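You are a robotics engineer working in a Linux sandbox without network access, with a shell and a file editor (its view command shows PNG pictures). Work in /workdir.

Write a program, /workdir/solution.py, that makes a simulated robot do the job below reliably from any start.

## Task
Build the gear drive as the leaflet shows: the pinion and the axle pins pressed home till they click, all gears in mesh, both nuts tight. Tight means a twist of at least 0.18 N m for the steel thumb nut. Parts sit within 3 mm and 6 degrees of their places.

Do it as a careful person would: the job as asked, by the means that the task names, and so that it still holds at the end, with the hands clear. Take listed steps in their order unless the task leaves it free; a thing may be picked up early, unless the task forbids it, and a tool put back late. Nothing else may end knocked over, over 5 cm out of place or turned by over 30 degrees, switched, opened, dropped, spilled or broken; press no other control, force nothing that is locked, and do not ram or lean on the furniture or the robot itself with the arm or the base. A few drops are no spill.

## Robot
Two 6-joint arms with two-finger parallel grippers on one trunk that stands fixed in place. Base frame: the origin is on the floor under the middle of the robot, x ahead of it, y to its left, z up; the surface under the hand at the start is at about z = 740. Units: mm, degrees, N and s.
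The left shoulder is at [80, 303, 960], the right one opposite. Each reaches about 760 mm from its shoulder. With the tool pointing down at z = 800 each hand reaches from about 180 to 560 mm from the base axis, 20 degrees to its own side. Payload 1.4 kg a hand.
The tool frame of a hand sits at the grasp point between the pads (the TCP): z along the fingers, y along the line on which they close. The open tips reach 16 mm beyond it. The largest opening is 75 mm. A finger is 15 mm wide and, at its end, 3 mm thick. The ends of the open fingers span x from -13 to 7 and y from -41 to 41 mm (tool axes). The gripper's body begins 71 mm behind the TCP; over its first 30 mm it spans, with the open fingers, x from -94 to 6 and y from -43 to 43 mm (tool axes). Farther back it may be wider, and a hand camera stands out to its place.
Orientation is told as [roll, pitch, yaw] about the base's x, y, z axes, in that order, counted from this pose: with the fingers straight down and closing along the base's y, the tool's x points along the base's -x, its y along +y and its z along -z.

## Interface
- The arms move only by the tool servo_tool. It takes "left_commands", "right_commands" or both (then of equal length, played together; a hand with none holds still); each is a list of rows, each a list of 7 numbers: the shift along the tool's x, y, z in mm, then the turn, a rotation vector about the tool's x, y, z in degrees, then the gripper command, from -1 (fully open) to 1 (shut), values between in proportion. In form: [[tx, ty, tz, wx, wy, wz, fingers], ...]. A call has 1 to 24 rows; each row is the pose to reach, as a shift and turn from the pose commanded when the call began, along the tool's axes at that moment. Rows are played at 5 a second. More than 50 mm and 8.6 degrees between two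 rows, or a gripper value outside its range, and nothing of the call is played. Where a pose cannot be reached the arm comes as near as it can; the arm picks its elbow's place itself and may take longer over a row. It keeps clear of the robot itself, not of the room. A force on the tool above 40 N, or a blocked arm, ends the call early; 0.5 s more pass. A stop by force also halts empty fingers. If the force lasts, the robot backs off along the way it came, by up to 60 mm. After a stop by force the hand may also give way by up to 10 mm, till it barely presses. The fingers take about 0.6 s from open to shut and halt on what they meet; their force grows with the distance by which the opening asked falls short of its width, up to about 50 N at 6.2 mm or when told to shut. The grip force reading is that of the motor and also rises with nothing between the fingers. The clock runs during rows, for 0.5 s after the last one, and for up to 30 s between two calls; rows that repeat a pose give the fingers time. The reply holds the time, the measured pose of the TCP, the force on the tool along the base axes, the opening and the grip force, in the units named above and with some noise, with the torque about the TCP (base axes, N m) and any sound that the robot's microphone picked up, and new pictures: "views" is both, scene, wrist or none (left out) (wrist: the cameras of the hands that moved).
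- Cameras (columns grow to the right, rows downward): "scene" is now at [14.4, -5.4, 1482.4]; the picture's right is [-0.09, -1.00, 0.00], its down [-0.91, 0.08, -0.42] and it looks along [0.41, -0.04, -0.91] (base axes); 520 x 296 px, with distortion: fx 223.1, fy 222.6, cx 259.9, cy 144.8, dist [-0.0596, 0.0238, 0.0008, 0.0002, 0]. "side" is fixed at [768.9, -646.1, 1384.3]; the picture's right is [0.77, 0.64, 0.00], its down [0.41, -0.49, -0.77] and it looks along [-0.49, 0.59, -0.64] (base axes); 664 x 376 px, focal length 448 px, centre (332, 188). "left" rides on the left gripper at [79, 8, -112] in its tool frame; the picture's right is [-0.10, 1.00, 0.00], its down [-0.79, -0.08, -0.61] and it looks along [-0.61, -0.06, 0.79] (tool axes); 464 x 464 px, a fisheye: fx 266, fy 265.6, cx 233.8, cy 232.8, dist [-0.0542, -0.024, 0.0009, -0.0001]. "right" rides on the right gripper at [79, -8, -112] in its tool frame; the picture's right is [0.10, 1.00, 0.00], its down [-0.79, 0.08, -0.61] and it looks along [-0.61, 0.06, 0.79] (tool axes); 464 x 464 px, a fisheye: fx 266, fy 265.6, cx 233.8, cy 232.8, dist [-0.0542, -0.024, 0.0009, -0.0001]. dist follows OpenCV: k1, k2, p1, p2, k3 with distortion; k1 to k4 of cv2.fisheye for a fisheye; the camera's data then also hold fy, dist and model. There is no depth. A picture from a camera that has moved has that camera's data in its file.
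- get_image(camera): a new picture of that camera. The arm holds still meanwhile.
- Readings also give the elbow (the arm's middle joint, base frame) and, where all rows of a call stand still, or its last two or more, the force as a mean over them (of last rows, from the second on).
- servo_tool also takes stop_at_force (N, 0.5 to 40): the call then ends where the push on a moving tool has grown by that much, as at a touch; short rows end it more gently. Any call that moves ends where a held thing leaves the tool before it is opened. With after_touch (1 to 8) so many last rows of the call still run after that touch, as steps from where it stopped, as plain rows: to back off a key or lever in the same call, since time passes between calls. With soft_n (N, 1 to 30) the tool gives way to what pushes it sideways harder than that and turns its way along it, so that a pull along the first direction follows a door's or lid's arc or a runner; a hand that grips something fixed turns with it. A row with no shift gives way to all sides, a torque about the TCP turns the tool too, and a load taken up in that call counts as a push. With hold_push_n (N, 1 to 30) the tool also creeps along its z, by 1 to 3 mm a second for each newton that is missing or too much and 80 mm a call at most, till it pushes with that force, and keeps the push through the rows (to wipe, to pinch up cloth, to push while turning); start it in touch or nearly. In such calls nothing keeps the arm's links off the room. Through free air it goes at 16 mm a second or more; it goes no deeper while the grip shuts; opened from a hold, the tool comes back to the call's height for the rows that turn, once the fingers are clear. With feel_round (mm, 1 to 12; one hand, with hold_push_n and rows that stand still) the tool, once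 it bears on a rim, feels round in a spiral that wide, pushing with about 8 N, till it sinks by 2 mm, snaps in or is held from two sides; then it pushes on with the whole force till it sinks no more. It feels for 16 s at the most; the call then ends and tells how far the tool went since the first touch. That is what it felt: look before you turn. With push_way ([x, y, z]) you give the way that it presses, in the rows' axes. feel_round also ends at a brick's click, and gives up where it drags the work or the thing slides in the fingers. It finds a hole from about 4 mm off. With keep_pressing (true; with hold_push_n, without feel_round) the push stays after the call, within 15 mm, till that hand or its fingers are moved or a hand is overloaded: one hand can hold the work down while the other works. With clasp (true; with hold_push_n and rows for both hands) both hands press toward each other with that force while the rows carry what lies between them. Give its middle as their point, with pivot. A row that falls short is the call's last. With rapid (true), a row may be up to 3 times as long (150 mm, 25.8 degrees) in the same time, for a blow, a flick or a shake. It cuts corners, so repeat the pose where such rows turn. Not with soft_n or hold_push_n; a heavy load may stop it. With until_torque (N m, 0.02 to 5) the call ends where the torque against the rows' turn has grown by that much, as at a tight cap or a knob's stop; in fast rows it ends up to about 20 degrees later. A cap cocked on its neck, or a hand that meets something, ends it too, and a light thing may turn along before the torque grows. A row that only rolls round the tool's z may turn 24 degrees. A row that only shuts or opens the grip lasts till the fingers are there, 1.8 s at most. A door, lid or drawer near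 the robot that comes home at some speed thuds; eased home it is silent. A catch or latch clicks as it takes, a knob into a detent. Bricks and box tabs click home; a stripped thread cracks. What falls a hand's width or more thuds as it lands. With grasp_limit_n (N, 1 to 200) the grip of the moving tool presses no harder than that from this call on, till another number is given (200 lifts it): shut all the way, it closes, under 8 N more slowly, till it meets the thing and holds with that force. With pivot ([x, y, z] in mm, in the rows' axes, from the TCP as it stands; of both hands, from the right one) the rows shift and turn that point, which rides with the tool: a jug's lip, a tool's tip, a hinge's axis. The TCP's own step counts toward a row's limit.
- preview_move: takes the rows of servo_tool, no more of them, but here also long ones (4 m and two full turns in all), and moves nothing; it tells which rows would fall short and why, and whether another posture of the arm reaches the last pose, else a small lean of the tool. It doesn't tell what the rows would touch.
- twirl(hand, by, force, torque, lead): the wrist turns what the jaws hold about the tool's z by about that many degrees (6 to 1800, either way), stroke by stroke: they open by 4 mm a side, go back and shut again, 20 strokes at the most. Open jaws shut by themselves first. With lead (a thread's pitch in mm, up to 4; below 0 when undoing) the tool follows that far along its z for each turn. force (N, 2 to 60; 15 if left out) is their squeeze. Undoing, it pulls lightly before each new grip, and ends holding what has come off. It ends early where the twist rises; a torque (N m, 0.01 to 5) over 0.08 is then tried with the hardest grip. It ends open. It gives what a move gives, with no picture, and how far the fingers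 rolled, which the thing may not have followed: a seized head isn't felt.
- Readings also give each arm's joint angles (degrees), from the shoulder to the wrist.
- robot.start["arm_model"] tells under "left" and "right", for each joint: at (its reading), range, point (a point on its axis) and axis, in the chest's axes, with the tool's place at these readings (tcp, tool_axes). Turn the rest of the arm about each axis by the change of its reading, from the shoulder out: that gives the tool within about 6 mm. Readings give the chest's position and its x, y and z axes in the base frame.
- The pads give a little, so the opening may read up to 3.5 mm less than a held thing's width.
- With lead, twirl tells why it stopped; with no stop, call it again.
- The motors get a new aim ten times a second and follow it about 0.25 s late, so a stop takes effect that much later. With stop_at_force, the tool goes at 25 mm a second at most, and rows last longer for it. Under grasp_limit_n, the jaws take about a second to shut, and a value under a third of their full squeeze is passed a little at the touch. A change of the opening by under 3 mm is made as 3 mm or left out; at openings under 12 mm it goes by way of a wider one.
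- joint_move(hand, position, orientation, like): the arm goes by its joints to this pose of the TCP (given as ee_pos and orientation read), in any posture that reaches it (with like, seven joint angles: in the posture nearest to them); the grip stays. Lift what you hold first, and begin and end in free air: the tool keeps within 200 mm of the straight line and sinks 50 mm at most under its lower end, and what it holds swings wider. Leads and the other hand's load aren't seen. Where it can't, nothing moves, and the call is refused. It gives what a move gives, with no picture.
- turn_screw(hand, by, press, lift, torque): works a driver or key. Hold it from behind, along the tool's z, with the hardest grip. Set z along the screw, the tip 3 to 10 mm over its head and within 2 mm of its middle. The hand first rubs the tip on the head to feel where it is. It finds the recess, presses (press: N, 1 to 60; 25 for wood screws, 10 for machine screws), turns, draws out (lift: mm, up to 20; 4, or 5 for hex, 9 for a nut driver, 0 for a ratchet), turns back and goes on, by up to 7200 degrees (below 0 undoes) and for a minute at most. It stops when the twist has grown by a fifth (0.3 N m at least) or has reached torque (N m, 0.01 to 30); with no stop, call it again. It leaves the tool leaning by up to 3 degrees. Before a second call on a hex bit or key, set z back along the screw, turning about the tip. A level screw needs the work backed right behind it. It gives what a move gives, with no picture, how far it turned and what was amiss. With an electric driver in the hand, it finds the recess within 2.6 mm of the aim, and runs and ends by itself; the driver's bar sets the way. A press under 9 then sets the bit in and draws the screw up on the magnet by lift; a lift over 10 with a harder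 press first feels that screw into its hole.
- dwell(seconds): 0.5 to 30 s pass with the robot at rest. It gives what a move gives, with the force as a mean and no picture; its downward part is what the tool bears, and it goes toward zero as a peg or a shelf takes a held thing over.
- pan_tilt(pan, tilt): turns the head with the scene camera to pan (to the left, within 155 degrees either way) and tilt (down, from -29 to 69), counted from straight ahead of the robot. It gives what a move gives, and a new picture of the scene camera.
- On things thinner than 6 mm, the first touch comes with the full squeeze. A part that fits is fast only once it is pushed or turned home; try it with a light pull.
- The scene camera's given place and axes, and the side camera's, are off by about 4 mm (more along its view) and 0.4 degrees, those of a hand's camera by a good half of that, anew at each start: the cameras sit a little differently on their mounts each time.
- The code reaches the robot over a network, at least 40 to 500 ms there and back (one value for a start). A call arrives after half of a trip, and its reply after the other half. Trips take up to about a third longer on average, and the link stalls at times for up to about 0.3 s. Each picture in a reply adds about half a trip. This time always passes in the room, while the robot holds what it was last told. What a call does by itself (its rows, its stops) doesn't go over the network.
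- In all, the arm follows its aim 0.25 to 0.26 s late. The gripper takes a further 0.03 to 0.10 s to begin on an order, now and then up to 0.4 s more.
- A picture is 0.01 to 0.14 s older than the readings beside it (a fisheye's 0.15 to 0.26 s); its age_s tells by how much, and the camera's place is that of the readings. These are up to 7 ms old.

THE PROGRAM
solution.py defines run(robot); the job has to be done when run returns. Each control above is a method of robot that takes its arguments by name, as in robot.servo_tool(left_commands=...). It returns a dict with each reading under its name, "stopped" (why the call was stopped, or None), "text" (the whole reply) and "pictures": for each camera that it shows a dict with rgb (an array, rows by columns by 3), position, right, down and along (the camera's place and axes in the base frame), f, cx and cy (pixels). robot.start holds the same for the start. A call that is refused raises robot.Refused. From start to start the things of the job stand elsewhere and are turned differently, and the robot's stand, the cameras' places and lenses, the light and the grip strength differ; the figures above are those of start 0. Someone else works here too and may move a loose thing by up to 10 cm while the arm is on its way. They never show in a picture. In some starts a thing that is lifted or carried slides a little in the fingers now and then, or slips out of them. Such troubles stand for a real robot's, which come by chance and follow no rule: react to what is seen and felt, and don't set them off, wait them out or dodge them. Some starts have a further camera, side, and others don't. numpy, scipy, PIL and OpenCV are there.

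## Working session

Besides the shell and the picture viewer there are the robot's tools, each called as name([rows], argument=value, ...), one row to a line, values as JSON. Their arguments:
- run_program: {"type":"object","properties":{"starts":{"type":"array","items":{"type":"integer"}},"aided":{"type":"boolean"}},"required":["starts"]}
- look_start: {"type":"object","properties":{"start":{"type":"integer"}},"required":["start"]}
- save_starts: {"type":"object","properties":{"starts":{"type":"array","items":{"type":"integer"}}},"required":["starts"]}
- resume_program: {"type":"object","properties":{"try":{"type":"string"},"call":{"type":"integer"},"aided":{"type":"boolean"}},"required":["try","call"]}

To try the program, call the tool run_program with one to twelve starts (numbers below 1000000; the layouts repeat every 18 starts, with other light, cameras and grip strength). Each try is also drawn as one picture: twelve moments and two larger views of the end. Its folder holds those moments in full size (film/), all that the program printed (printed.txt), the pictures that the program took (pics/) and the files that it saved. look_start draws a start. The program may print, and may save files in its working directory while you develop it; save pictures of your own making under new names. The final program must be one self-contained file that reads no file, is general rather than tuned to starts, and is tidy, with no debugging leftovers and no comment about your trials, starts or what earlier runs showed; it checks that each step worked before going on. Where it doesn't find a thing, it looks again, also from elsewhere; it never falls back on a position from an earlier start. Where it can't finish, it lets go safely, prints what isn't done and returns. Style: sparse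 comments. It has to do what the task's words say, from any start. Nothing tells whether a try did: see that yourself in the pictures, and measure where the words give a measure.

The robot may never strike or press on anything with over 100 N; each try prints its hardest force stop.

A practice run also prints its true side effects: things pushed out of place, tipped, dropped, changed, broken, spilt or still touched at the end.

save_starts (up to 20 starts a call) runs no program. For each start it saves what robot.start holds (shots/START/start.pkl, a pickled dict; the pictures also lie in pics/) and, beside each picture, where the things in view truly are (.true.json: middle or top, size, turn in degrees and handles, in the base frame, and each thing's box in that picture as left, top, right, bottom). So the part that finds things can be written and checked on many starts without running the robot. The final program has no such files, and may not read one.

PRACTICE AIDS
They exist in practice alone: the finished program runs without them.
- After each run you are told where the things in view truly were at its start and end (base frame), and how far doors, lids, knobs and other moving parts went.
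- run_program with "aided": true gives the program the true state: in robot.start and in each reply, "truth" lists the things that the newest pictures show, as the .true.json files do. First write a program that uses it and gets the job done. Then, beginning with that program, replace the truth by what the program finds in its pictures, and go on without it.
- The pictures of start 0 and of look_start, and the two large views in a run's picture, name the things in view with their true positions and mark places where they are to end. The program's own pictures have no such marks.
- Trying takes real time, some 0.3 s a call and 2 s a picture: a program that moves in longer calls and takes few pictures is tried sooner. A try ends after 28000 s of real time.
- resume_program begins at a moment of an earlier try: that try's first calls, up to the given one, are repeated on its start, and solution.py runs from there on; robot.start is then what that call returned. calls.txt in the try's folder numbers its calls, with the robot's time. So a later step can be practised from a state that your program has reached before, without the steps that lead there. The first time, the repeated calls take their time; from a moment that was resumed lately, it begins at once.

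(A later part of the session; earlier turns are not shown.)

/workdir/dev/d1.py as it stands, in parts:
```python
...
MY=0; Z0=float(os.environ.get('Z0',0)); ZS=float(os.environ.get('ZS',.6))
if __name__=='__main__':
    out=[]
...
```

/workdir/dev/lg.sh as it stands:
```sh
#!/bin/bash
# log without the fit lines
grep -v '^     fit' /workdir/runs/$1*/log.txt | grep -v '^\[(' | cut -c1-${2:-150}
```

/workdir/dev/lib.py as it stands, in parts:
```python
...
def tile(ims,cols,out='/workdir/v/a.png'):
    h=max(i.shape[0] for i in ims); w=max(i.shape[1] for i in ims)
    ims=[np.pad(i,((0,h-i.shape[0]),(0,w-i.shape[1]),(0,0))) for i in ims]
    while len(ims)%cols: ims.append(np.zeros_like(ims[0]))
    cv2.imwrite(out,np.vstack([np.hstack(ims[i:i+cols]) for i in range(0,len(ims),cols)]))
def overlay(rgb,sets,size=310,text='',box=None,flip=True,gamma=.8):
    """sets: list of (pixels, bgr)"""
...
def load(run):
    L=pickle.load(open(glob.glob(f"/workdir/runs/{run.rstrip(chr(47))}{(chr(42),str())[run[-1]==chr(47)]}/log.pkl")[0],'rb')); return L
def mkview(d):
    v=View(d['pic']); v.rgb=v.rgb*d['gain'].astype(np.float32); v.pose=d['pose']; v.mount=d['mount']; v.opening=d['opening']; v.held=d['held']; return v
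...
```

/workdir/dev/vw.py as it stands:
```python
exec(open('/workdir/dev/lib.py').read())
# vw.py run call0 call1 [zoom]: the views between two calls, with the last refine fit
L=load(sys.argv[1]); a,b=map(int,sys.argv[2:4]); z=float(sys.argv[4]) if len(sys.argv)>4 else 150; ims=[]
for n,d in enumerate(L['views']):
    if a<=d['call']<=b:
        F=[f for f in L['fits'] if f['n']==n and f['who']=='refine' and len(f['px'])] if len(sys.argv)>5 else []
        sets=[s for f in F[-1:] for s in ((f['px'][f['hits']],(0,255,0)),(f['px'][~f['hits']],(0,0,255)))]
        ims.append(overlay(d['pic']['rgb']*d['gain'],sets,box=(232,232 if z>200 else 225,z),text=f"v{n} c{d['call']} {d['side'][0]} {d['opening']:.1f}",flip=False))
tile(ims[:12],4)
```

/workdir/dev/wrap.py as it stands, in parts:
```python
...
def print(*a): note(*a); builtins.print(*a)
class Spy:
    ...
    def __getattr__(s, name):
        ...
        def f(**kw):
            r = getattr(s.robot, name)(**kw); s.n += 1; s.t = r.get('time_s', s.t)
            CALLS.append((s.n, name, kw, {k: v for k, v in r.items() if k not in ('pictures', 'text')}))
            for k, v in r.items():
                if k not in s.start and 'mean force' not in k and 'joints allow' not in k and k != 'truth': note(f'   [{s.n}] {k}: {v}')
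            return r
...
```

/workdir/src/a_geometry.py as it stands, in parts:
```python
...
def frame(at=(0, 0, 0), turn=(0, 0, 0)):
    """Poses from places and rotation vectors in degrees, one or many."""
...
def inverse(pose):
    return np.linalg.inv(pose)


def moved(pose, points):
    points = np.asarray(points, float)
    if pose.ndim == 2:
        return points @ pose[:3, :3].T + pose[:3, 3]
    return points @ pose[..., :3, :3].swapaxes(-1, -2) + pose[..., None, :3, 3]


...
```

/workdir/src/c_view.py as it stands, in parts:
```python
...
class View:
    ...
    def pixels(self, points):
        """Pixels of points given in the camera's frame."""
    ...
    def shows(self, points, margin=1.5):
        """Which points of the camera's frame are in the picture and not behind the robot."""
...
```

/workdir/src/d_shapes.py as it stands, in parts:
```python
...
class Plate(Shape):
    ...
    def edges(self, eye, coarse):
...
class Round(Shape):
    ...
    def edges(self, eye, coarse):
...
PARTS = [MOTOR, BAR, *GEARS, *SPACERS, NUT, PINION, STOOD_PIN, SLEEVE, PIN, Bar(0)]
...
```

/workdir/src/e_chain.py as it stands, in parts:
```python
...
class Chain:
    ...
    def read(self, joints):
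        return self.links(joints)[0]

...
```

```bash
cd /workdir; for s in 1 2 3 6 7 8; do echo "== $s"; dev/lg.sh 027_start$s 140 | grep -E "TROUBLE|slid|unseen|insert [1-9]|heard: [^s]|heard: s[^n]|plan False|wind|turned" | uniq | grep -v -- "-6[56]\.[0-9]*\]"; done
```

```text
== 1
   [36] plan False 117.25 right 195 47
   [45] TROUBLE the fingers did not close on the motor
   [48] plan False 122.57 right 165 47
   [59] TROUBLE the fingers did not close on the motor
   [63] plan False 131.97 right 225 54
   [74] TROUBLE the fingers did not close on the motor
   [78] plan False 142.71 right 150 54
   [146] slid [-0.4   0.03 -2.62  0.04 -0.04  0.  ] 10 20 31
   [234] hold unseen 0.28 0.37
   [346] insert 1 [0.32 0.18] -10.01 0.47 [-0.65 -0.3   0.75]
   [425] wind 1 0.06 0.05 -1.01 [-0.42 -2.17 -1.44] 25.8
   [426] turned 152.31 False 0.06 None
   [433] wind 1 0.06 0.05 -0.9 [ 1.36 -1.67 -1.02] 26.0
   [434] turned 152.31 False 0.06 None
   [439] wind 1 0.04 0.06 -1.21 [ 1.58 -0.34 -3.32] 26.2
   [440] turned 152.31 False 0.05 None
== 2
   [95] slid [ 0.17 -0.41 -0.1  -0.6   0.12  0.  ] 24 32 37
   [148] insert 1 [-0.78  0.63] -8.74 0.28 [-0.79  0.78  5.12]
   [206] TROUBLE the fingers do not get down round the blue spacer
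   [301] insert 1 [-1.26  0.03] -3.05 0.32 [-0.11  0.8   1.54]
   [305] insert 2 [-6.94  4.83] 0.76 1.5 [-0.67  0.7   7.47]
   [309] insert 3 [-0.76  0.45] -6.92 0.05 [0.1  0.08 0.62]
   [458] wind 1 0.05 0.05 -1.32 [ 1.9  -0.99  0.89] 26.0
   [459] turned 152.31 False 0.02 None
   [465] wind 1 0.06 0.05 -1.29 [ 1.37 -1.25  0.19] 25.5
   [466] turned 152.31 False 0.01 None
   [472] wind 1 0.03 0.05 -1.13 [ 1.31 -0.56  0.12] 25.5
   [473] turned 152.31 False 0.05 None
== 3
   [61] plan False 36.68 right 0 25
   [62] TROUBLE the motor is not where it was
   [64] plan False 56.05 right 0 40
   [65] TROUBLE the motor is not where it was
   [67] plan False 76.74 right 0 25
   [68] TROUBLE the motor is not where it was
   [70] plan False 85.38 right 0 47
   [71] TROUBLE the motor is not where it was
   [73] plan False 85.57 right 165 -16
   [118] slid [ -0.1   -0.05   3.15  -0.14   0.58 -73.97] 12 17 37
   [129] hold unseen 0.12 0.33
   [129] insert 1 [-0.03 -1.01] -0.11 0.19 [ 1.49 -2.01  8.62]
   [133] slid [  0.05   0.07   4.45   0.4   -0.42 -86.96] 8 17 37
   [133] insert 2 [-0.58  1.34] 4.77 0.28 [ 0.97 -2.08 10.78]
   [137] hold unseen 0.18 0.4
   [137] insert 3 [-0.59 -2.79] -0.18 0.42 [ 1.01 -2.03  8.44]
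   [140] slid [ -0.05   0.05   4.65  -0.08   0.53 -85.04] 9 17 37
   [140] insert 4 [-0.69 -0.97] 4.34 0.6 [ 0.85 -2.45  9.77]
   [144] slid [ -0.01   0.07   4.16  -0.12  -0.22 -86.05] 9 16 35
   [144] insert 5 [-1.64 -0.99] 4.18 0.44 [ 1.51 -2.17  7.83]
   [150] slid [ -0.07  -0.01   3.85   0.31   0.14 -88.48] 7 18 37
   [150] insert 6 [ 0.83 -0.52] 3.77 0.45 [ 1.39 -2.47  8.32]
   [154] hold unseen 0.2 0.44
   [154] insert 7 [-0.17  2.96] 0.49 0.23 [ 0.67 -2.27  8.78]
   [157] slid [  0.11   0.01   3.47  -0.17   0.03 -87.47] 5 18 36
   [157] insert 8 [ 1.2  -1.41] 3.58 0.63 [ 0.87 -2.4   7.17]
   [161] hold unseen 0.26 0.44
   [161] insert 9 [-0.16  1.68] 0.4 0.35 [ 0.55 -2.29  8.92]
   [164] slid [  0.03   0.02   3.53   0.07  -0.41 -86.98] 10 20 37
   [164] insert 10 [ 0.88 -1.34] 3.63 0.34 [ 0.93 -2.69  8.56]
   [169] hold unseen 0.18 0.4
   [169] insert 11 [0.63 2.77] 0.39 0.62 [ 0.55 -2.36  8.59]
   [173] slid [ -0.01  -0.09   3.49   0.1    0.18 -86.93] 7 18 36
   [173] insert 12 [-0.91  0.26] 3.64 0.34 [ 0.89 -2.23  8.  ]
   [176] slid [  0.09   0.13   3.55  -0.03  -0.   -51.96] 9 20 37
   [176] insert 13 [0.24 3.04] 3.85 0.39 [ 0.81 -2.38  9.4 ]
   [179] slid [ -0.02   0.07   3.62   0.26  -0.25 -86.94] 6 18 35
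   [179] insert 14 [-0.14 -3.93] -3.79 0.42 [ 1.23 -0.27  4.06]
   [290] slid [-0.13 -0.04  1.57  0.02 -0.06 -0.  ] 18 27 56
   [363] TROUBLE the blue gear is not where it was
   [366] TROUBLE the blue gear is not where it was
   [440] insert 1 [-0.69 -0.29] -9.33 0.31 [-0.25 -0.17  0.46]
   [499] wind 1 0.02 0.05 -0.91 [-0.02 -1.42  0.47] 25.8
   [500] turned 152.31 False 0.01 None
   [506] wind 1 -0.02 0.03 -1.07 [ 0.16 -1.86  0.34] 25.8
   [507] turned 152.31 False 0.04 None
   [512] wind 1 0.03 0.02 -0.72 [ 0.53 -2.18  0.49] 26.0
   [513] turned 152.31 False 0.02 None
== 6
   [64] TROUBLE the pinion is not where it was
   [94] slid [-0.39  0.33 -4.03  0.28 -0.21  0.01] 24 32 43
   [104] insert 1 [-0.55 -1.52] 0.61 0.59 [-0.1  -0.73  4.56]
   [110] insert 2 [-0.74 -1.53] 0.03 0.53 [-0.24 -0.94  5.71]
   [116] insert 3 [-1.23 -2.51] -0.37 0.39 [ 0.25 -0.49  5.61]
   [120] insert 4 [0.3  0.72] 8.04 0.84 [-0.45  0.72 13.3 ]
   [126] insert 5 [0.14 2.68] -0.31 0.38 [0.25 2.45 9.35]
   [131] insert 6 [ 0.61 -0.35] -0.39 0.11 [-0.01  2.63  9.41]
   [134] insert 7 [1.06 2.11] -0.41 0.38 [ 0.44 -0.1   6.16]
   [138] insert 8 [-1.64 -2.56] -6.35 0.26 [-0.23  0.71  3.44]
   [183] insert 1 [-0.06 -2.15] 0.6 0.16 [-0.79 -1.33  9.38]
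   [189] insert 2 [-2.48 -1.75] 0.49 0.35 [-1.25 -1.26  8.8 ]
   [192] insert 3 [-0.4   0.98] -3.49 0.22 [ 0.05 -0.8   2.9 ]
   [243] TROUBLE the blue spacer is not where it was
   [297] heard: thud
   [298] TROUBLE the left arm was stopped: stopped in row 12 (left hand): the held thing left the tool; the commanded pose is now the measur
   [420] insert 1 [0.24 0.43] -7.75 0.38 [0.69 0.59 2.78]
   [433] wind 1 0.06 0.05 -0.88 [-0.29 -1.62  0.17] 25.9
   [434] turned 152.31 False 0.03 None
   [439] wind 1 0.05 0.06 -0.78 [ 0.48 -2.    0.55] 25.3
   [440] turned 152.31 False 0.05 None
   [445] wind 1 0.02 0.05 -1.01 [ 0.09 -1.49  0.12] 25.6
   [446] turned 152.31 False 0.05 None
== 7
   [80] insert 1 [-0.61 -0.06] -8.5 0.2 [-0.09 -0.26  0.63]
   [124] slid [ 0.74  0.3   0.72  0.36 -0.45 -0.01] 18 23 36
   [140] slid [-1.77 -0.65 -0.28 -0.87  1.76 -0.04] 19 28 31
   [369] wind 1 0.03 0.05 -0.88 [ 0.21 -2.43  0.05] 25.2
   [370] turned 152.31 False 0.07 None
   [375] wind 1 0.02 0.04 -0.9 [ 0.34 -2.71  0.51] 25.8
   [376] turned 152.31 False 0.07 None
   [381] wind 1 0.06 0.03 -0.81 [ 0.54 -2.9   0.21] 26.2
   [382] turned 152.31 False 0.04 None
== 8
   [37] plan False 91.98 right 75 25
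   [49] TROUBLE the right arm was stopped: stopped in row 7 (right hand): the held thing left the tool; the commanded pose is now the measur
   [102] insert 1 [-1.02  1.22] 1.44 0.17 [ 0.32 -0.67  6.88]
   [106] insert 2 [-0.96  1.62] 1.39 0.19 [ 1.15 -0.94  6.8 ]
   [110] insert 3 [0.77 0.12] -7.28 0.2 [ 0.14 -0.73  4.92]
   [376] insert 1 [-0.1   1.96] -0.29 0.77 [0.77 1.71 2.15]
   [379] insert 2 [0.64 0.7 ] -6.6 0.32 [ 1.01  1.99 -0.72]
   [392] TROUBLE the fingers do not get down round the thumb nut
   [426] wind 1 0.05 0.05 -1.34 [ 1.6  -1.14  0.76] 25.7
   [427] turned 152.31 False 0.04 None
   [434] wind 1 0.04 0.05 -0.97 [ 0.98 -2.92  0.03] 25.1
   [435] turned 152.31 False 0.05 None
   [440] wind 1 0.07 0.05 -0.76 [ 1.5  -2.16  0.06] 25.7
   [441] turned 152.31 False 0.01 None
```

```bash
cd /workdir; dev/lg.sh 027_start5 200 | sed -n '/STEP sleeve 2/,$p' | grep -v "^    [ a-z~^]" | head -70
```

```text
STEP sleeve 2 834.2 301
   [301] plan False 121.31 right 90 0
   [302] stops so far: 1, the hardest at 40 N
   [303] stops so far: 1, the hardest at 40 N
   [304] stops so far: 1, the hardest at 40 N
   [305] stops so far: 1, the hardest at 40 N
   [306] stops so far: 1, the hardest at 40 N
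   [307] stops so far: 1, the hardest at 40 N
   [308] stops so far: 1, the hardest at 40 N
   [309] stops so far: 1, the hardest at 40 N
   [310] stops so far: 1, the hardest at 40 N
   [311] right hand out of reach, approached as far as the arm can: row 1 (row 1: the arm would meet the robot's body; short by 5.0 mm and 1.0 degrees)
   [311] stops so far: 1, the hardest at 40 N
   [312] stops so far: 1, the hardest at 40 N
   [312] TROUBLE the right arm was stopped: right hand out of reach, approached as far as the arm can
   [313] stops so far: 1, the hardest at 40 N
   [314] stops so far: 1, the hardest at 40 N
   [315] stops so far: 1, the hardest at 40 N
   [315] plan False 122.37 left 90 0
   [316] stops so far: 1, the hardest at 40 N
   [317] stops so far: 1, the hardest at 40 N
   [318] stops so far: 1, the hardest at 40 N
   [319] stops so far: 1, the hardest at 40 N
   [320] left hand out of reach, approached as far as the arm can: row 9 (row 9: the arm would meet the robot's body; short by 5.0 mm and 0.0 degrees)
   [320] stops so far: 1, the hardest at 40 N
   [321] stops so far: 1, the hardest at 40 N
   [321] TROUBLE the left arm was stopped: left hand out of reach, approached as far as the arm can
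   [322] stops so far: 1, the hardest at 40 N
   [323] stops so far: 1, the hardest at 40 N
   [323] plan False 128.76 right 75 -35
   [324] stops so far: 1, the hardest at 40 N
   [325] stops so far: 1, the hardest at 40 N
   [326] stops so far: 1, the hardest at 40 N
   [327] stops so far: 1, the hardest at 40 N
   [328] stops so far: 1, the hardest at 40 N
   [329] stops so far: 1, the hardest at 40 N
   [330] right hand out of reach, approached as far as the arm can: row 3 (row 3: the arm would meet the robot's body; short by 5.0 mm and 0.0 degrees)
   [330] stops so far: 1, the hardest at 40 N
   [331] stops so far: 1, the hardest at 40 N
   [331] TROUBLE the right arm was stopped: right hand out of reach, approached as far as the arm can
   [332] stops so far: 1, the hardest at 40 N
   [333] stops so far: 1, the hardest at 40 N
   [334] stops so far: 1, the hardest at 40 N
   [334] plan False 121.24 left 90 -35
   [335] stops so far: 1, the hardest at 40 N
   [336] stops so far: 1, the hardest at 40 N
   [337] stops so far: 1, the hardest at 40 N
   [338] stops so far: 1, the hardest at 40 N
   [339] left hand out of reach, approached as far as the arm can: row 6 (row 6: the arm would meet the robot's body; short by 5.0 mm and 0.0 degrees)
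   [339] stops so far: 1, the hardest at 40 N
   [340] stops so far: 1, the hardest at 40 N
   [340] TROUBLE the left arm was stopped: left hand out of reach, approached as far as the arm can
   [341] stops so far: 1, the hardest at 40 N
   [342] stops so far: 1, the hardest at 40 N
   [342] plan False 141.63 left 120 -35
   [343] stops so far: 1, the hardest at 40 N
   [344] stops so far: 1, the hardest at 40 N
   [345] stops so far: 1, the hardest at 40 N
   [346] stops so far: 1, the hardest at 40 N
   [347] stops so far: 1, the hardest at 40 N
   [348] left hand out of reach, approached as far as the arm can: row 6 (row 6: the arm would meet the robot's body; short by 6.0 mm and 0.0 degrees)
   [348] stops so far: 1, the hardest at 40 N
   [349] stops so far: 1, the hardest at 40 N
   [349] TROUBLE the left arm was stopped: left hand out of reach, approached as far as the arm can
   [350] stops so far: 1, the hardest at 40 N
   [351] stops so far: 1, the hardest at 40 N
   [351] plan False 161.05 left 75 -35
   [352] stops so far: 1, the hardest at 40 N
   [353] stops so far: 1, the hardest at 40 N
   [354] stops so far: 1, the hardest at 40 N
```

```bash
cd /workdir; sed -i "s/and k != 'truth'/and k != 'truth' and 'stops so far' not in k/" dev/wrap.py; sed -i "s/| grep -v '^\\\\\[('/| grep -v '^\\\\[(' | grep -v 'stops so far'/" dev/lg.sh; cat dev/lg.sh; dev/lg.sh 027_start5 220 | grep -n -B6 -A6 "force" | head -50; cat dev/cl.py
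```

```text
#!/bin/bash
# log without the fit lines
grep -v '^     fit' /workdir/runs/$1*/log.txt | grep -v '^\[(' | grep -v 'stops so far' | cut -c1-${2:-150}
64-   [225] insert 0 [0.1  0.67] -9.64 0.2 [-0.45 -0.24  0.51]
65-   [226] home [0.13 0.8  0.11] 0.32 [-0.04  0.37  1.09] 
66-   [229] inspect [-0.41  0.45  0.64] 8.87 0.8
67-STEP the orange gear 650.2 229
68-   [229] plan True 11.53 left 90 0
69-   [238] grip [ 1.1   0.18 -0.78] [-0.61  0.51  2.4 ]
70:   [239] stopped in row 2 (left hand): the force on the tool passed its limit at 40 N (the readings are from after the stop); the commanded pose is now the measured one
71:   [240] TROUBLE the left arm was stopped: stopped in row 2 (left hand): the force on the tool passed its limit at 40 N (the readings are from after the stop); the commanded pose is now the measured one
72-   [244] plan True 11.85 left 135 0
73-   [249] grip [ 0.05 -0.81 -0.83] [-0.37  0.11  3.67]
74-   [258] insert 0 [-0.52 -0.26] -7.99 0.47 [-0.23 -0.35  0.76]
75-   [259] home [ 0.64 -0.44  1.7 ] 0.09 [0.08 0.07 0.7 ] 
76-   [260] home [-0.26 -0.07  0.38] 0.1 [0.06 0.32 5.96] 
77-   [263] inspect [-0.12  0.01 -0.32] -72.44 0.8
exec(open('/workdir/dev/lib.py').read())
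L=load(sys.argv[1]); a,b=map(int,sys.argv[2:4])
for n,name,kw,r in L['calls'][a-1:b]:
    side='left' if 'left_commands' in kw or kw.get('hand')=='left' else 'right'; rows=kw.get(side+'_commands',[[0]*7])
    print(n,name[:5],side[0],len(rows),f"t{r['time_s']:.1f}",np.array(r[side+'_ee_pos']),np.array(r[side+'_orientation']),'op',r[side+'_opening'],r[side+'_grasp_force'],np.array(r.get(side+'_mean force',r[side+'_ft_force'])),r[side+'_torque'][2],kw.get('grasp_limit_n',''),(r['stopped'] or '')[:30])
```

```bash
cd /workdir; python3 dev/vw.py 027_start1 38 78 232 f; dev/lg.sh 027_start1 | sed -n 1,22p
```

```text
STEP the motor 133.7 36
   [36] plan False 117.25 right 195 47
   [41] grip [0.52 1.53 1.57] [ 0.34 -0.66  0.7 ]
   [45] TROUBLE the fingers did not close on the motor
   [48] plan False 122.57 right 165 47
   [55] grip [-1.46  1.72  3.72] [ 1.2  -3.22  0.5 ]
   [59] TROUBLE the fingers did not close on the motor
   [63] plan False 131.97 right 225 54
   [70] grip [0.01 1.38 2.34] [ 0.25 -0.86  0.6 ]
   [74] TROUBLE the fingers did not close on the motor
   [78] plan False 142.71 right 150 54
   [85] grip [ 0.46 -0.32 -0.23] [ 1.17 -1.44  0.39]
   [94] plan True 34.12 right 180 8
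   [101] grip [0.04 0.65 0.35] [-0.05  0.07  0.67]
   [110] insert 0 [ 0.49 -0.55] -8.22 0.23 [ 0.3 -1.2  2.6]
   [111] home [ 0.49 -0.47 -0.16] 0.25 [-0.59 -0.2   2.62] 
   [114] inspect [ 0.23 -0.29 -0.87] 0.06 0.88
STEP the pinion 343.1 114
   [114] plan True 23.86 right 15 -8
   [122] grip [-2.37  0.69  1.11] [ 0.01 -0.03  0.63]
   [132] insert 0 [-0.28  0.44] -7.79 0.09 [ 0.23 -0.47  2.29]
   [133] home [-0.12  0.76  1.66] 0.16 [ 0.05 -0.32  2.8 ] 
```

View /workdir/v/a.png

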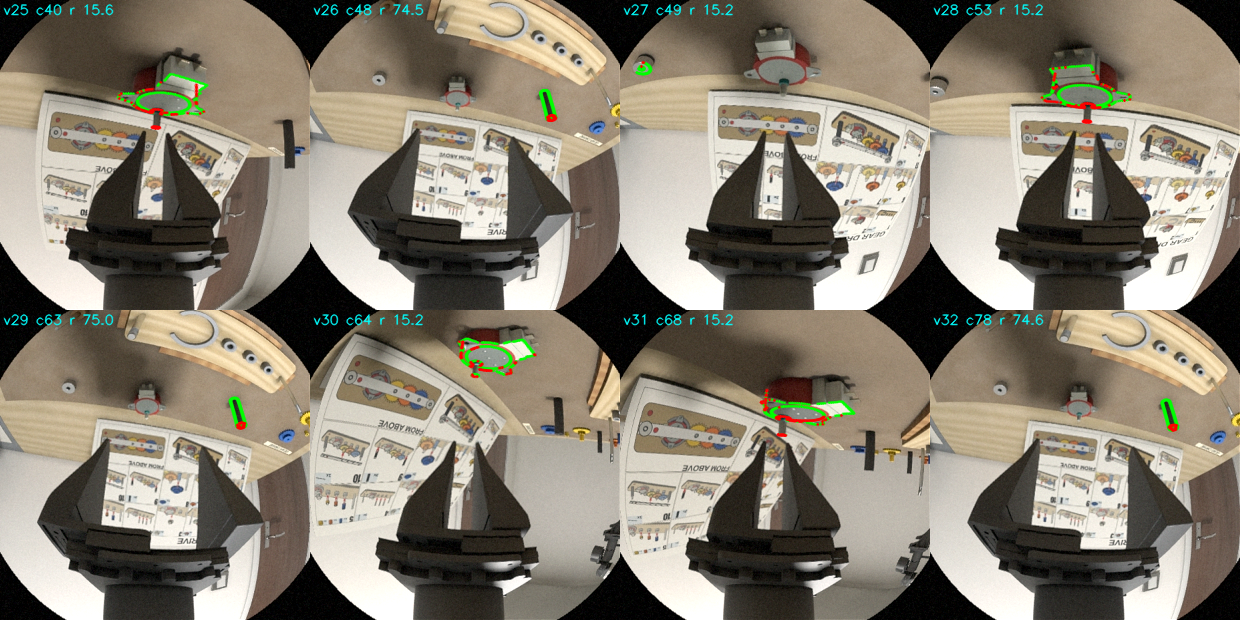

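```bash
cd /workdir; python3 dev/cl.py 027_start1 40 44; python3 dev/cl.py 027_start5 236 243; ls runs/027_start1/pics | sed -n 28,50p | tr '\n' ' '; grep -E "fit v(24|25|27|28|30|31|33|34|35) " runs/027_start1/log.txt | grep -E "motor|plate" | cut -c1-150
```

```text
40 servo r 2 t148.3 [669.7 -79.2 799.9] [ -1.9 -45.9  36.4] op 15.6 0.0 [-1.4 -0.2  0.3] 0.04  
41 servo r 9 t151.1 [668.8 -79.4 783.7] [ -1.6 -45.6  35.5] op 15.6 0.1 [-0.66 -0.35  0.7 ] 0.04  
42 servo r 4 t152.7 [668.9 -78.9 784. ] [ -1.7 -45.6  35.5] op 7.9 53.2 [-0.6  -0.48  1.13] 0.01  
43 servo r 2 t154.0 [668.9 -78.8 784. ] [ -1.7 -45.6  35.5] op 7.9 53.0 [-0.4  0.3  1.1] 0.03  
44 servo r 4 t155.7 [669.  -78.8 783.8] [ -1.8 -45.6  35.5] op 15.9 0.1 [-1.75 -0.63  0.3 ] -0.01  
236 servo l 10 t667.9 [277.4 221.  793.1] [-1.3  1.   3.2] op 21.1 0.2 [ 0.  -0.2  0.2] -0.01  
237 servo l 10 t670.5 [280.2 222.2 794.2] [-1.5  0.6  3.3] op 21.1 0.1 [0.8 0.4 0.8] -0.01  
238 servo l 9 t673.0 [279.5 222.3 780.3] [-1.4  1.   3.3] op 21.1 0.1 [0.5  0.62 2.4 ] -0.01  
239 servo l 4 t673.9 [280.4 221.9 780.6] [-1.4  0.8  3.3] op 12.2 58.4 [-0.4  0.4  0.3] -0.01  stopped in row 2 (left hand): 
240 joint l 1 t674.8 [280.4 222.1 780.6] [-1.4  0.8  3.3] op 12.2 59.3 [ 0.2  0.  -1.2] -0.02  
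241 servo l 4 t676.2 [279.6 222.1 780.9] [-1.4  1.   3.3] op 22.1 0.0 [-0.61  0.15  0.18] 0.03  
242 servo l 16 t680.1 [ 241.3  427.9 1011. ] [ 0.1 -7.7 35.4] op 22.1 0.0 [ 0.1 -0.1 -0.5] 0.04  
243 joint l 1 t680.9 [ 240.7  426.8 1010.7] [ 0.1 -7.4 35. ] op 22.1 0.0 [ 0.   0.3 -0.7] -0.04  
019_left.png 021_left.json 021_left.png 022_left.json 022_left.png 024_left.json 024_left.png 028_right.json 028_right.png 030_right.json 030_right.png 033_right.json 033_right.png 034_right.json 034_right.png 038_right.json 038_right.png 041_right.json 041_right.png 044_right.json 044_right.png 047_right.json 047_right.png      fit v24 sight_plate  0/0 [0. 0. 0. 0. 0. 0.] sd [0.79 1.03 0.69 0.19 0.13 0.13]
     fit v25 sight_plate  0/0 [0. 0. 0. 0. 0. 0.] sd [0.86 1.05 0.76 0.19 0.14 0.13]
     fit v27 sight_plate  0/0 [0. 0. 0. 0. 0. 0.] sd [0.62 0.95 0.62 0.18 0.12 0.11]
     fit v28 sight_plate  0/0 [0. 0. 0. 0. 0. 0.] sd [0.69 0.98 0.69 0.19 0.13 0.11]
     fit v30 sight_plate  79/95 [ 1.04 -0.79 -0.31  0.09  0.12  0.16] sd [0.66 0.72 0.8  0.12 0.13 0.17]
     fit v31 sight_plate  64/78 [-0.22  0.38  0.09 -0.04 -0.01 -0.02] sd [0.76 0.59 0.86 0.11 0.13 0.16]
     fit v33 sight_plate  0/0 [0. 0. 0. 0. 0. 0.] sd [0.63 0.87 0.67 0.15 0.13 0.14]
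     fit v34 sight_plate  0/0 [0. 0. 0. 0. 0. 0.] sd [0.72 0.89 0.75 0.16 0.14 0.14]
     fit v35 sight_plate  0/0 [0. 0. 0. 0. 0. 0.] sd [0.77 0.89 0.8  0.16 0.14 0.14]
```

```bash
cd /workdir; dev/lg.sh 027_start3 | sed -n '/STEP the pinion/,+12p';  dev/lg.sh 027_start6 | sed -n '/STEP the pinion/,+14p'; python3 dev/vw.py 027_start3 105 134 75 f; cp v/a.png v/b.png; python3 dev/vw.py 027_start6 75 112 75 f
```

```text
STEP the pinion 374.1 108
   [108] plan True 37.87 right 105 25
   [114] grip [0.31 2.33 2.56] [ 0.31 -0.65  0.61]
   [118] slid [ -0.1   -0.05   3.15  -0.14   0.58 -73.97] 12 17 37
   [125] insert 0 [-0.87 -0.95] 4.7 0.23 [ 1.82 -3.03  9.59]
   [129] hold unseen 0.12 0.33
   [129] insert 1 [-0.03 -1.01] -0.11 0.19 [ 1.49 -2.01  8.62]
   [133] slid [  0.05   0.07   4.45   0.4   -0.42 -86.96] 8 17 37
   [133] insert 2 [-0.58  1.34] 4.77 0.28 [ 0.97 -2.08 10.78]
   [137] hold unseen 0.18 0.4
   [137] insert 3 [-0.59 -2.79] -0.18 0.42 [ 1.01 -2.03  8.44]
   [140] slid [ -0.05   0.05   4.65  -0.08   0.53 -85.04] 9 17 37
   [140] insert 4 [-0.69 -0.97] 4.34 0.6 [ 0.85 -2.45  9.77]
STEP the pinion 193.4 59
   [59] plan True 16.95 right 90 0
   [64] TROUBLE the pinion is not where it was
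   [66] plan True 9.81 right 165 0
   [71] grip [ 1.77 -0.89 -0.55] [0.4  0.02 0.78]
   [79] insert 0 [-0.2  -1.15] -7.68 0.04 [ 0.25 -0.29  1.88]
   [80] home [-0.46 -1.06  1.78] 0.07 [ 0.95 -1.42  2.32] 
   [81] heard: snap
   [81] home [ 0.04 -1.76  0.84] 0.23 [ 0.73 -0.73 12.68] snap
   [84] inspect [-0.02 -0.08 -1.26] -64.32 0.74
STEP axle pin 1 254.7 84
   [84] plan True 6.11 right 30 0
   [90] grip [0.   0.63 0.56] [ 0.06 -0.01  0.54]
   [94] slid [-0.39  0.33 -4.03  0.28 -0.21  0.01] 24 32 43
   [101] insert 0 [-0.68 -1.5 ] -0.09 0.37 [0.31 0.21 5.52]
```

View /workdir/v/b.png

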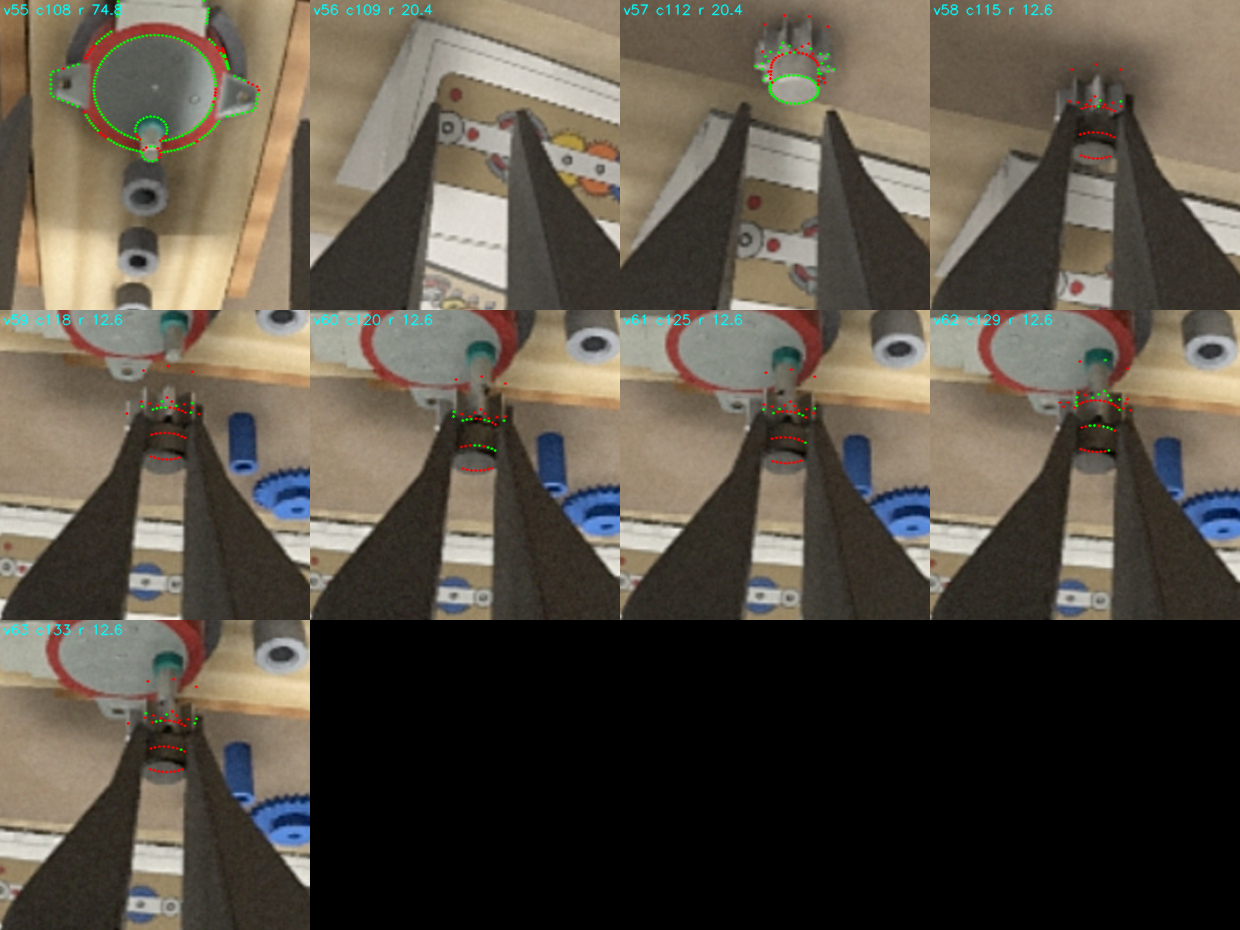

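View /workdir/v/a.png

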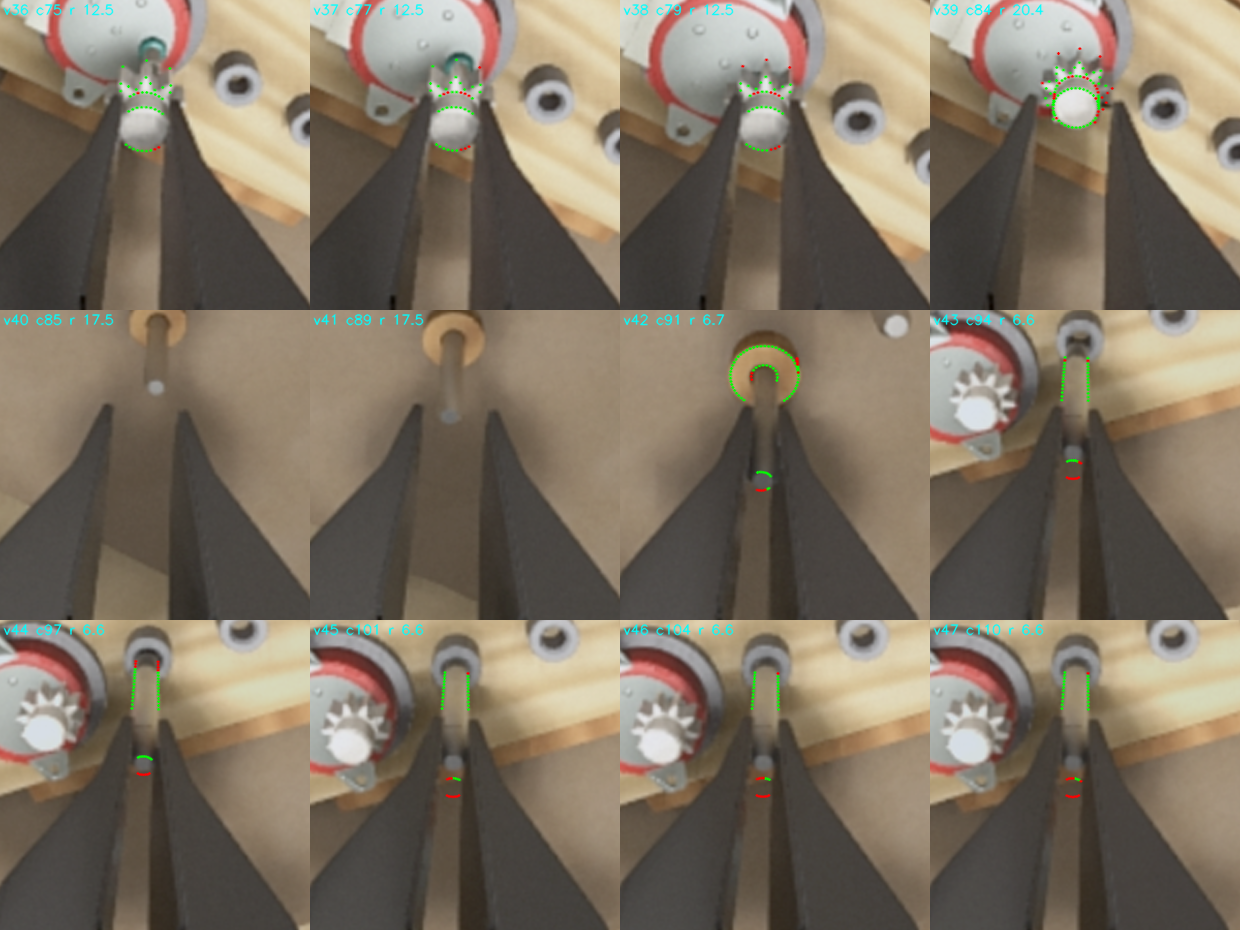

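```bash
cd /workdir; cat > dev/vh.py <<'E'
exec(open('/workdir/dev/lib.py').read())
# vh.py run:call ... : the held part as chosen after the view of that call
def shape_of(cyl): return [s for s in PARTS if np.array_equal(np.array(s.cylinders),np.array(cyl))][0]
def held_px(v,shape,pose):
    M=inverse(v.mount)@pose; h=v.held; v.held=[]; v.on_robot=frame((1e4,0,1e4)); e=shape.edges(inverse(M)[:3,3],False); p=moved(M,e[:,:3]); p=p[v.shows(p)]; v.held=h; return v.pixels(p)
if __name__=='__main__':
    ims=[]; Ls={}
    for a in sys.argv[1:]:
        run,cs=a.split(':'); L=Ls.get(run) or load(run+'/'); Ls[run]=L
        for c in cs.split(','):
            for n,d in enumerate(L['views']):
                if d['call']==int(c) and L['views'][n+1]['held']:
                    v=mkview(d); pose,cyl=L['views'][n+1]['held'][0]; px=held_px(v,shape_of(cyl),pose)
                    ims.append(overlay(v.rgb,[(px,(0,255,0))],text=f"{run[-2:]} c{c}",flip=False,gamma=.6))
    tile(ims,4)
E
dev/lg.sh 027_start2 | sed -n '/\[14[0-9]\]/p;/\[2[89][0-9]\]/p;/\[30[0-9]\]/p'; dev/lg.sh 027_start6 | sed -n '/\[1[6-9][0-9]\]/p'; dev/lg.sh 027_start8 | sed -n '/\[9[0-9]\]/p;/\[1[01][0-9]\]/p;/\[3[67][0-9]\]/p'; python3 - <<'E'
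exec(open('/workdir/dev/lib.py').read())
for r,a,b in (('027_start2',280,310),('027_start6',160,193),('027_start8',85,111),('027_start1',135,155),('027_start1',225,240)):
    print(r,[d['call'] for d in load(r+'/')['views'] if a<=d['call']<=b])
E
```

```text
   [142] insert 0 [0.38 2.81] 0.45 0.37 [ 0.18 -0.52  7.54]
   [148] insert 1 [-0.78  0.63] -8.74 0.28 [-0.79  0.78  5.12]
   [149] home [-0.43  0.63  4.96] 0.13 [ 0.58 -0.44  5.02] 
   [289] grip [0.07 2.16 0.4 ] [ 0.93 -1.7   1.14]
   [298] insert 0 [-3.53  2.5 ] 0.24 0.66 [0.33 0.08 3.79]
   [301] insert 1 [-1.26  0.03] -3.05 0.32 [-0.11  0.8   1.54]
   [305] insert 2 [-6.94  4.83] 0.76 1.5 [-0.67  0.7   7.47]
   [309] insert 3 [-0.76  0.45] -6.92 0.05 [0.1  0.08 0.62]
   [161] inspect [-0.18  0.21  0.04] 0.0 0.75
   [161] plan True 20.99 right 165 -8
   [169] grip [-0.32  1.78 -1.71] [ 0.59 -0.58  0.85]
   [177] insert 0 [ 2.94 -1.46] 0.61 0.64 [ 0.53 -1.53  5.79]
   [183] insert 1 [-0.06 -2.15] 0.6 0.16 [-0.79 -1.33  9.38]
   [189] insert 2 [-2.48 -1.75] 0.49 0.35 [-1.25 -1.26  8.8 ]
   [192] insert 3 [-0.4   0.98] -3.49 0.22 [ 0.05 -0.8   2.9 ]
   [193] home [-0.23  0.78  7.04] 0.31 [-0.04 -0.57  3.29] 
   [194] heard: snap
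   [194] home [-0.36  1.07  1.22] 0.28 [ 0.15  0.08 14.13] snap
   [197] inspect [-0.   -0.13  0.01] -0.0 0.75
   [197] plan True 20.46 left 45 0
   [90] grip [-0.36 -0.14 -0.9 ] [-0.08 -0.19  1.06]
   [98] insert 0 [-0.04  0.1 ] 0.5 0.29 [ 0.76 -1.14  6.56]
   [102] insert 1 [-1.02  1.22] 1.44 0.17 [ 0.32 -0.67  6.88]
   [106] insert 2 [-0.96  1.62] 1.39 0.19 [ 1.15 -0.94  6.8 ]
   [110] insert 3 [0.77 0.12] -7.28 0.2 [ 0.14 -0.73  4.92]
   [111] home [0.38 0.4  2.68] 0.34 [ 2.17 -3.14  0.83] 
   [112] home [-2.38  0.27  1.37] 0.62 [ 0.22 -0.21 11.67] 
   [113] heard: snap
   [113] home [-2.6  -0.2  -0.22] 0.5 [ 0.21 -0.86 18.56] snap
   [116] inspect [0.3  0.23 0.23] 32.09 0.51
   [116] plan True 43.49 right 60 25
   [370] insert 0 [0.45 1.09] -2.72 0.39 [ 0.51  1.35 -0.6 ]
   [376] insert 1 [-0.1   1.96] -0.29 0.77 [0.77 1.71 2.15]
   [379] insert 2 [0.64 0.7 ] -6.6 0.32 [ 1.01  1.99 -0.72]
027_start2 [282, 286, 290, 293, 295, 298, 301, 305, 309]
027_start6 [161, 163, 166, 170, 173, 176, 177, 183, 189, 192]
027_start8 [85, 88, 91, 94, 97, 98, 102, 106, 110]
027_start1 [137, 138, 141, 143, 146, 148, 153]
027_start1 [228, 231, 234, 238]
```

```bash
cd /workdir; python3 dev/vh.py 027_start6:91,94,101,110,170,177,189 027_start8:91,98,106 027_start1:146,234
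```

```text
(no output)
```

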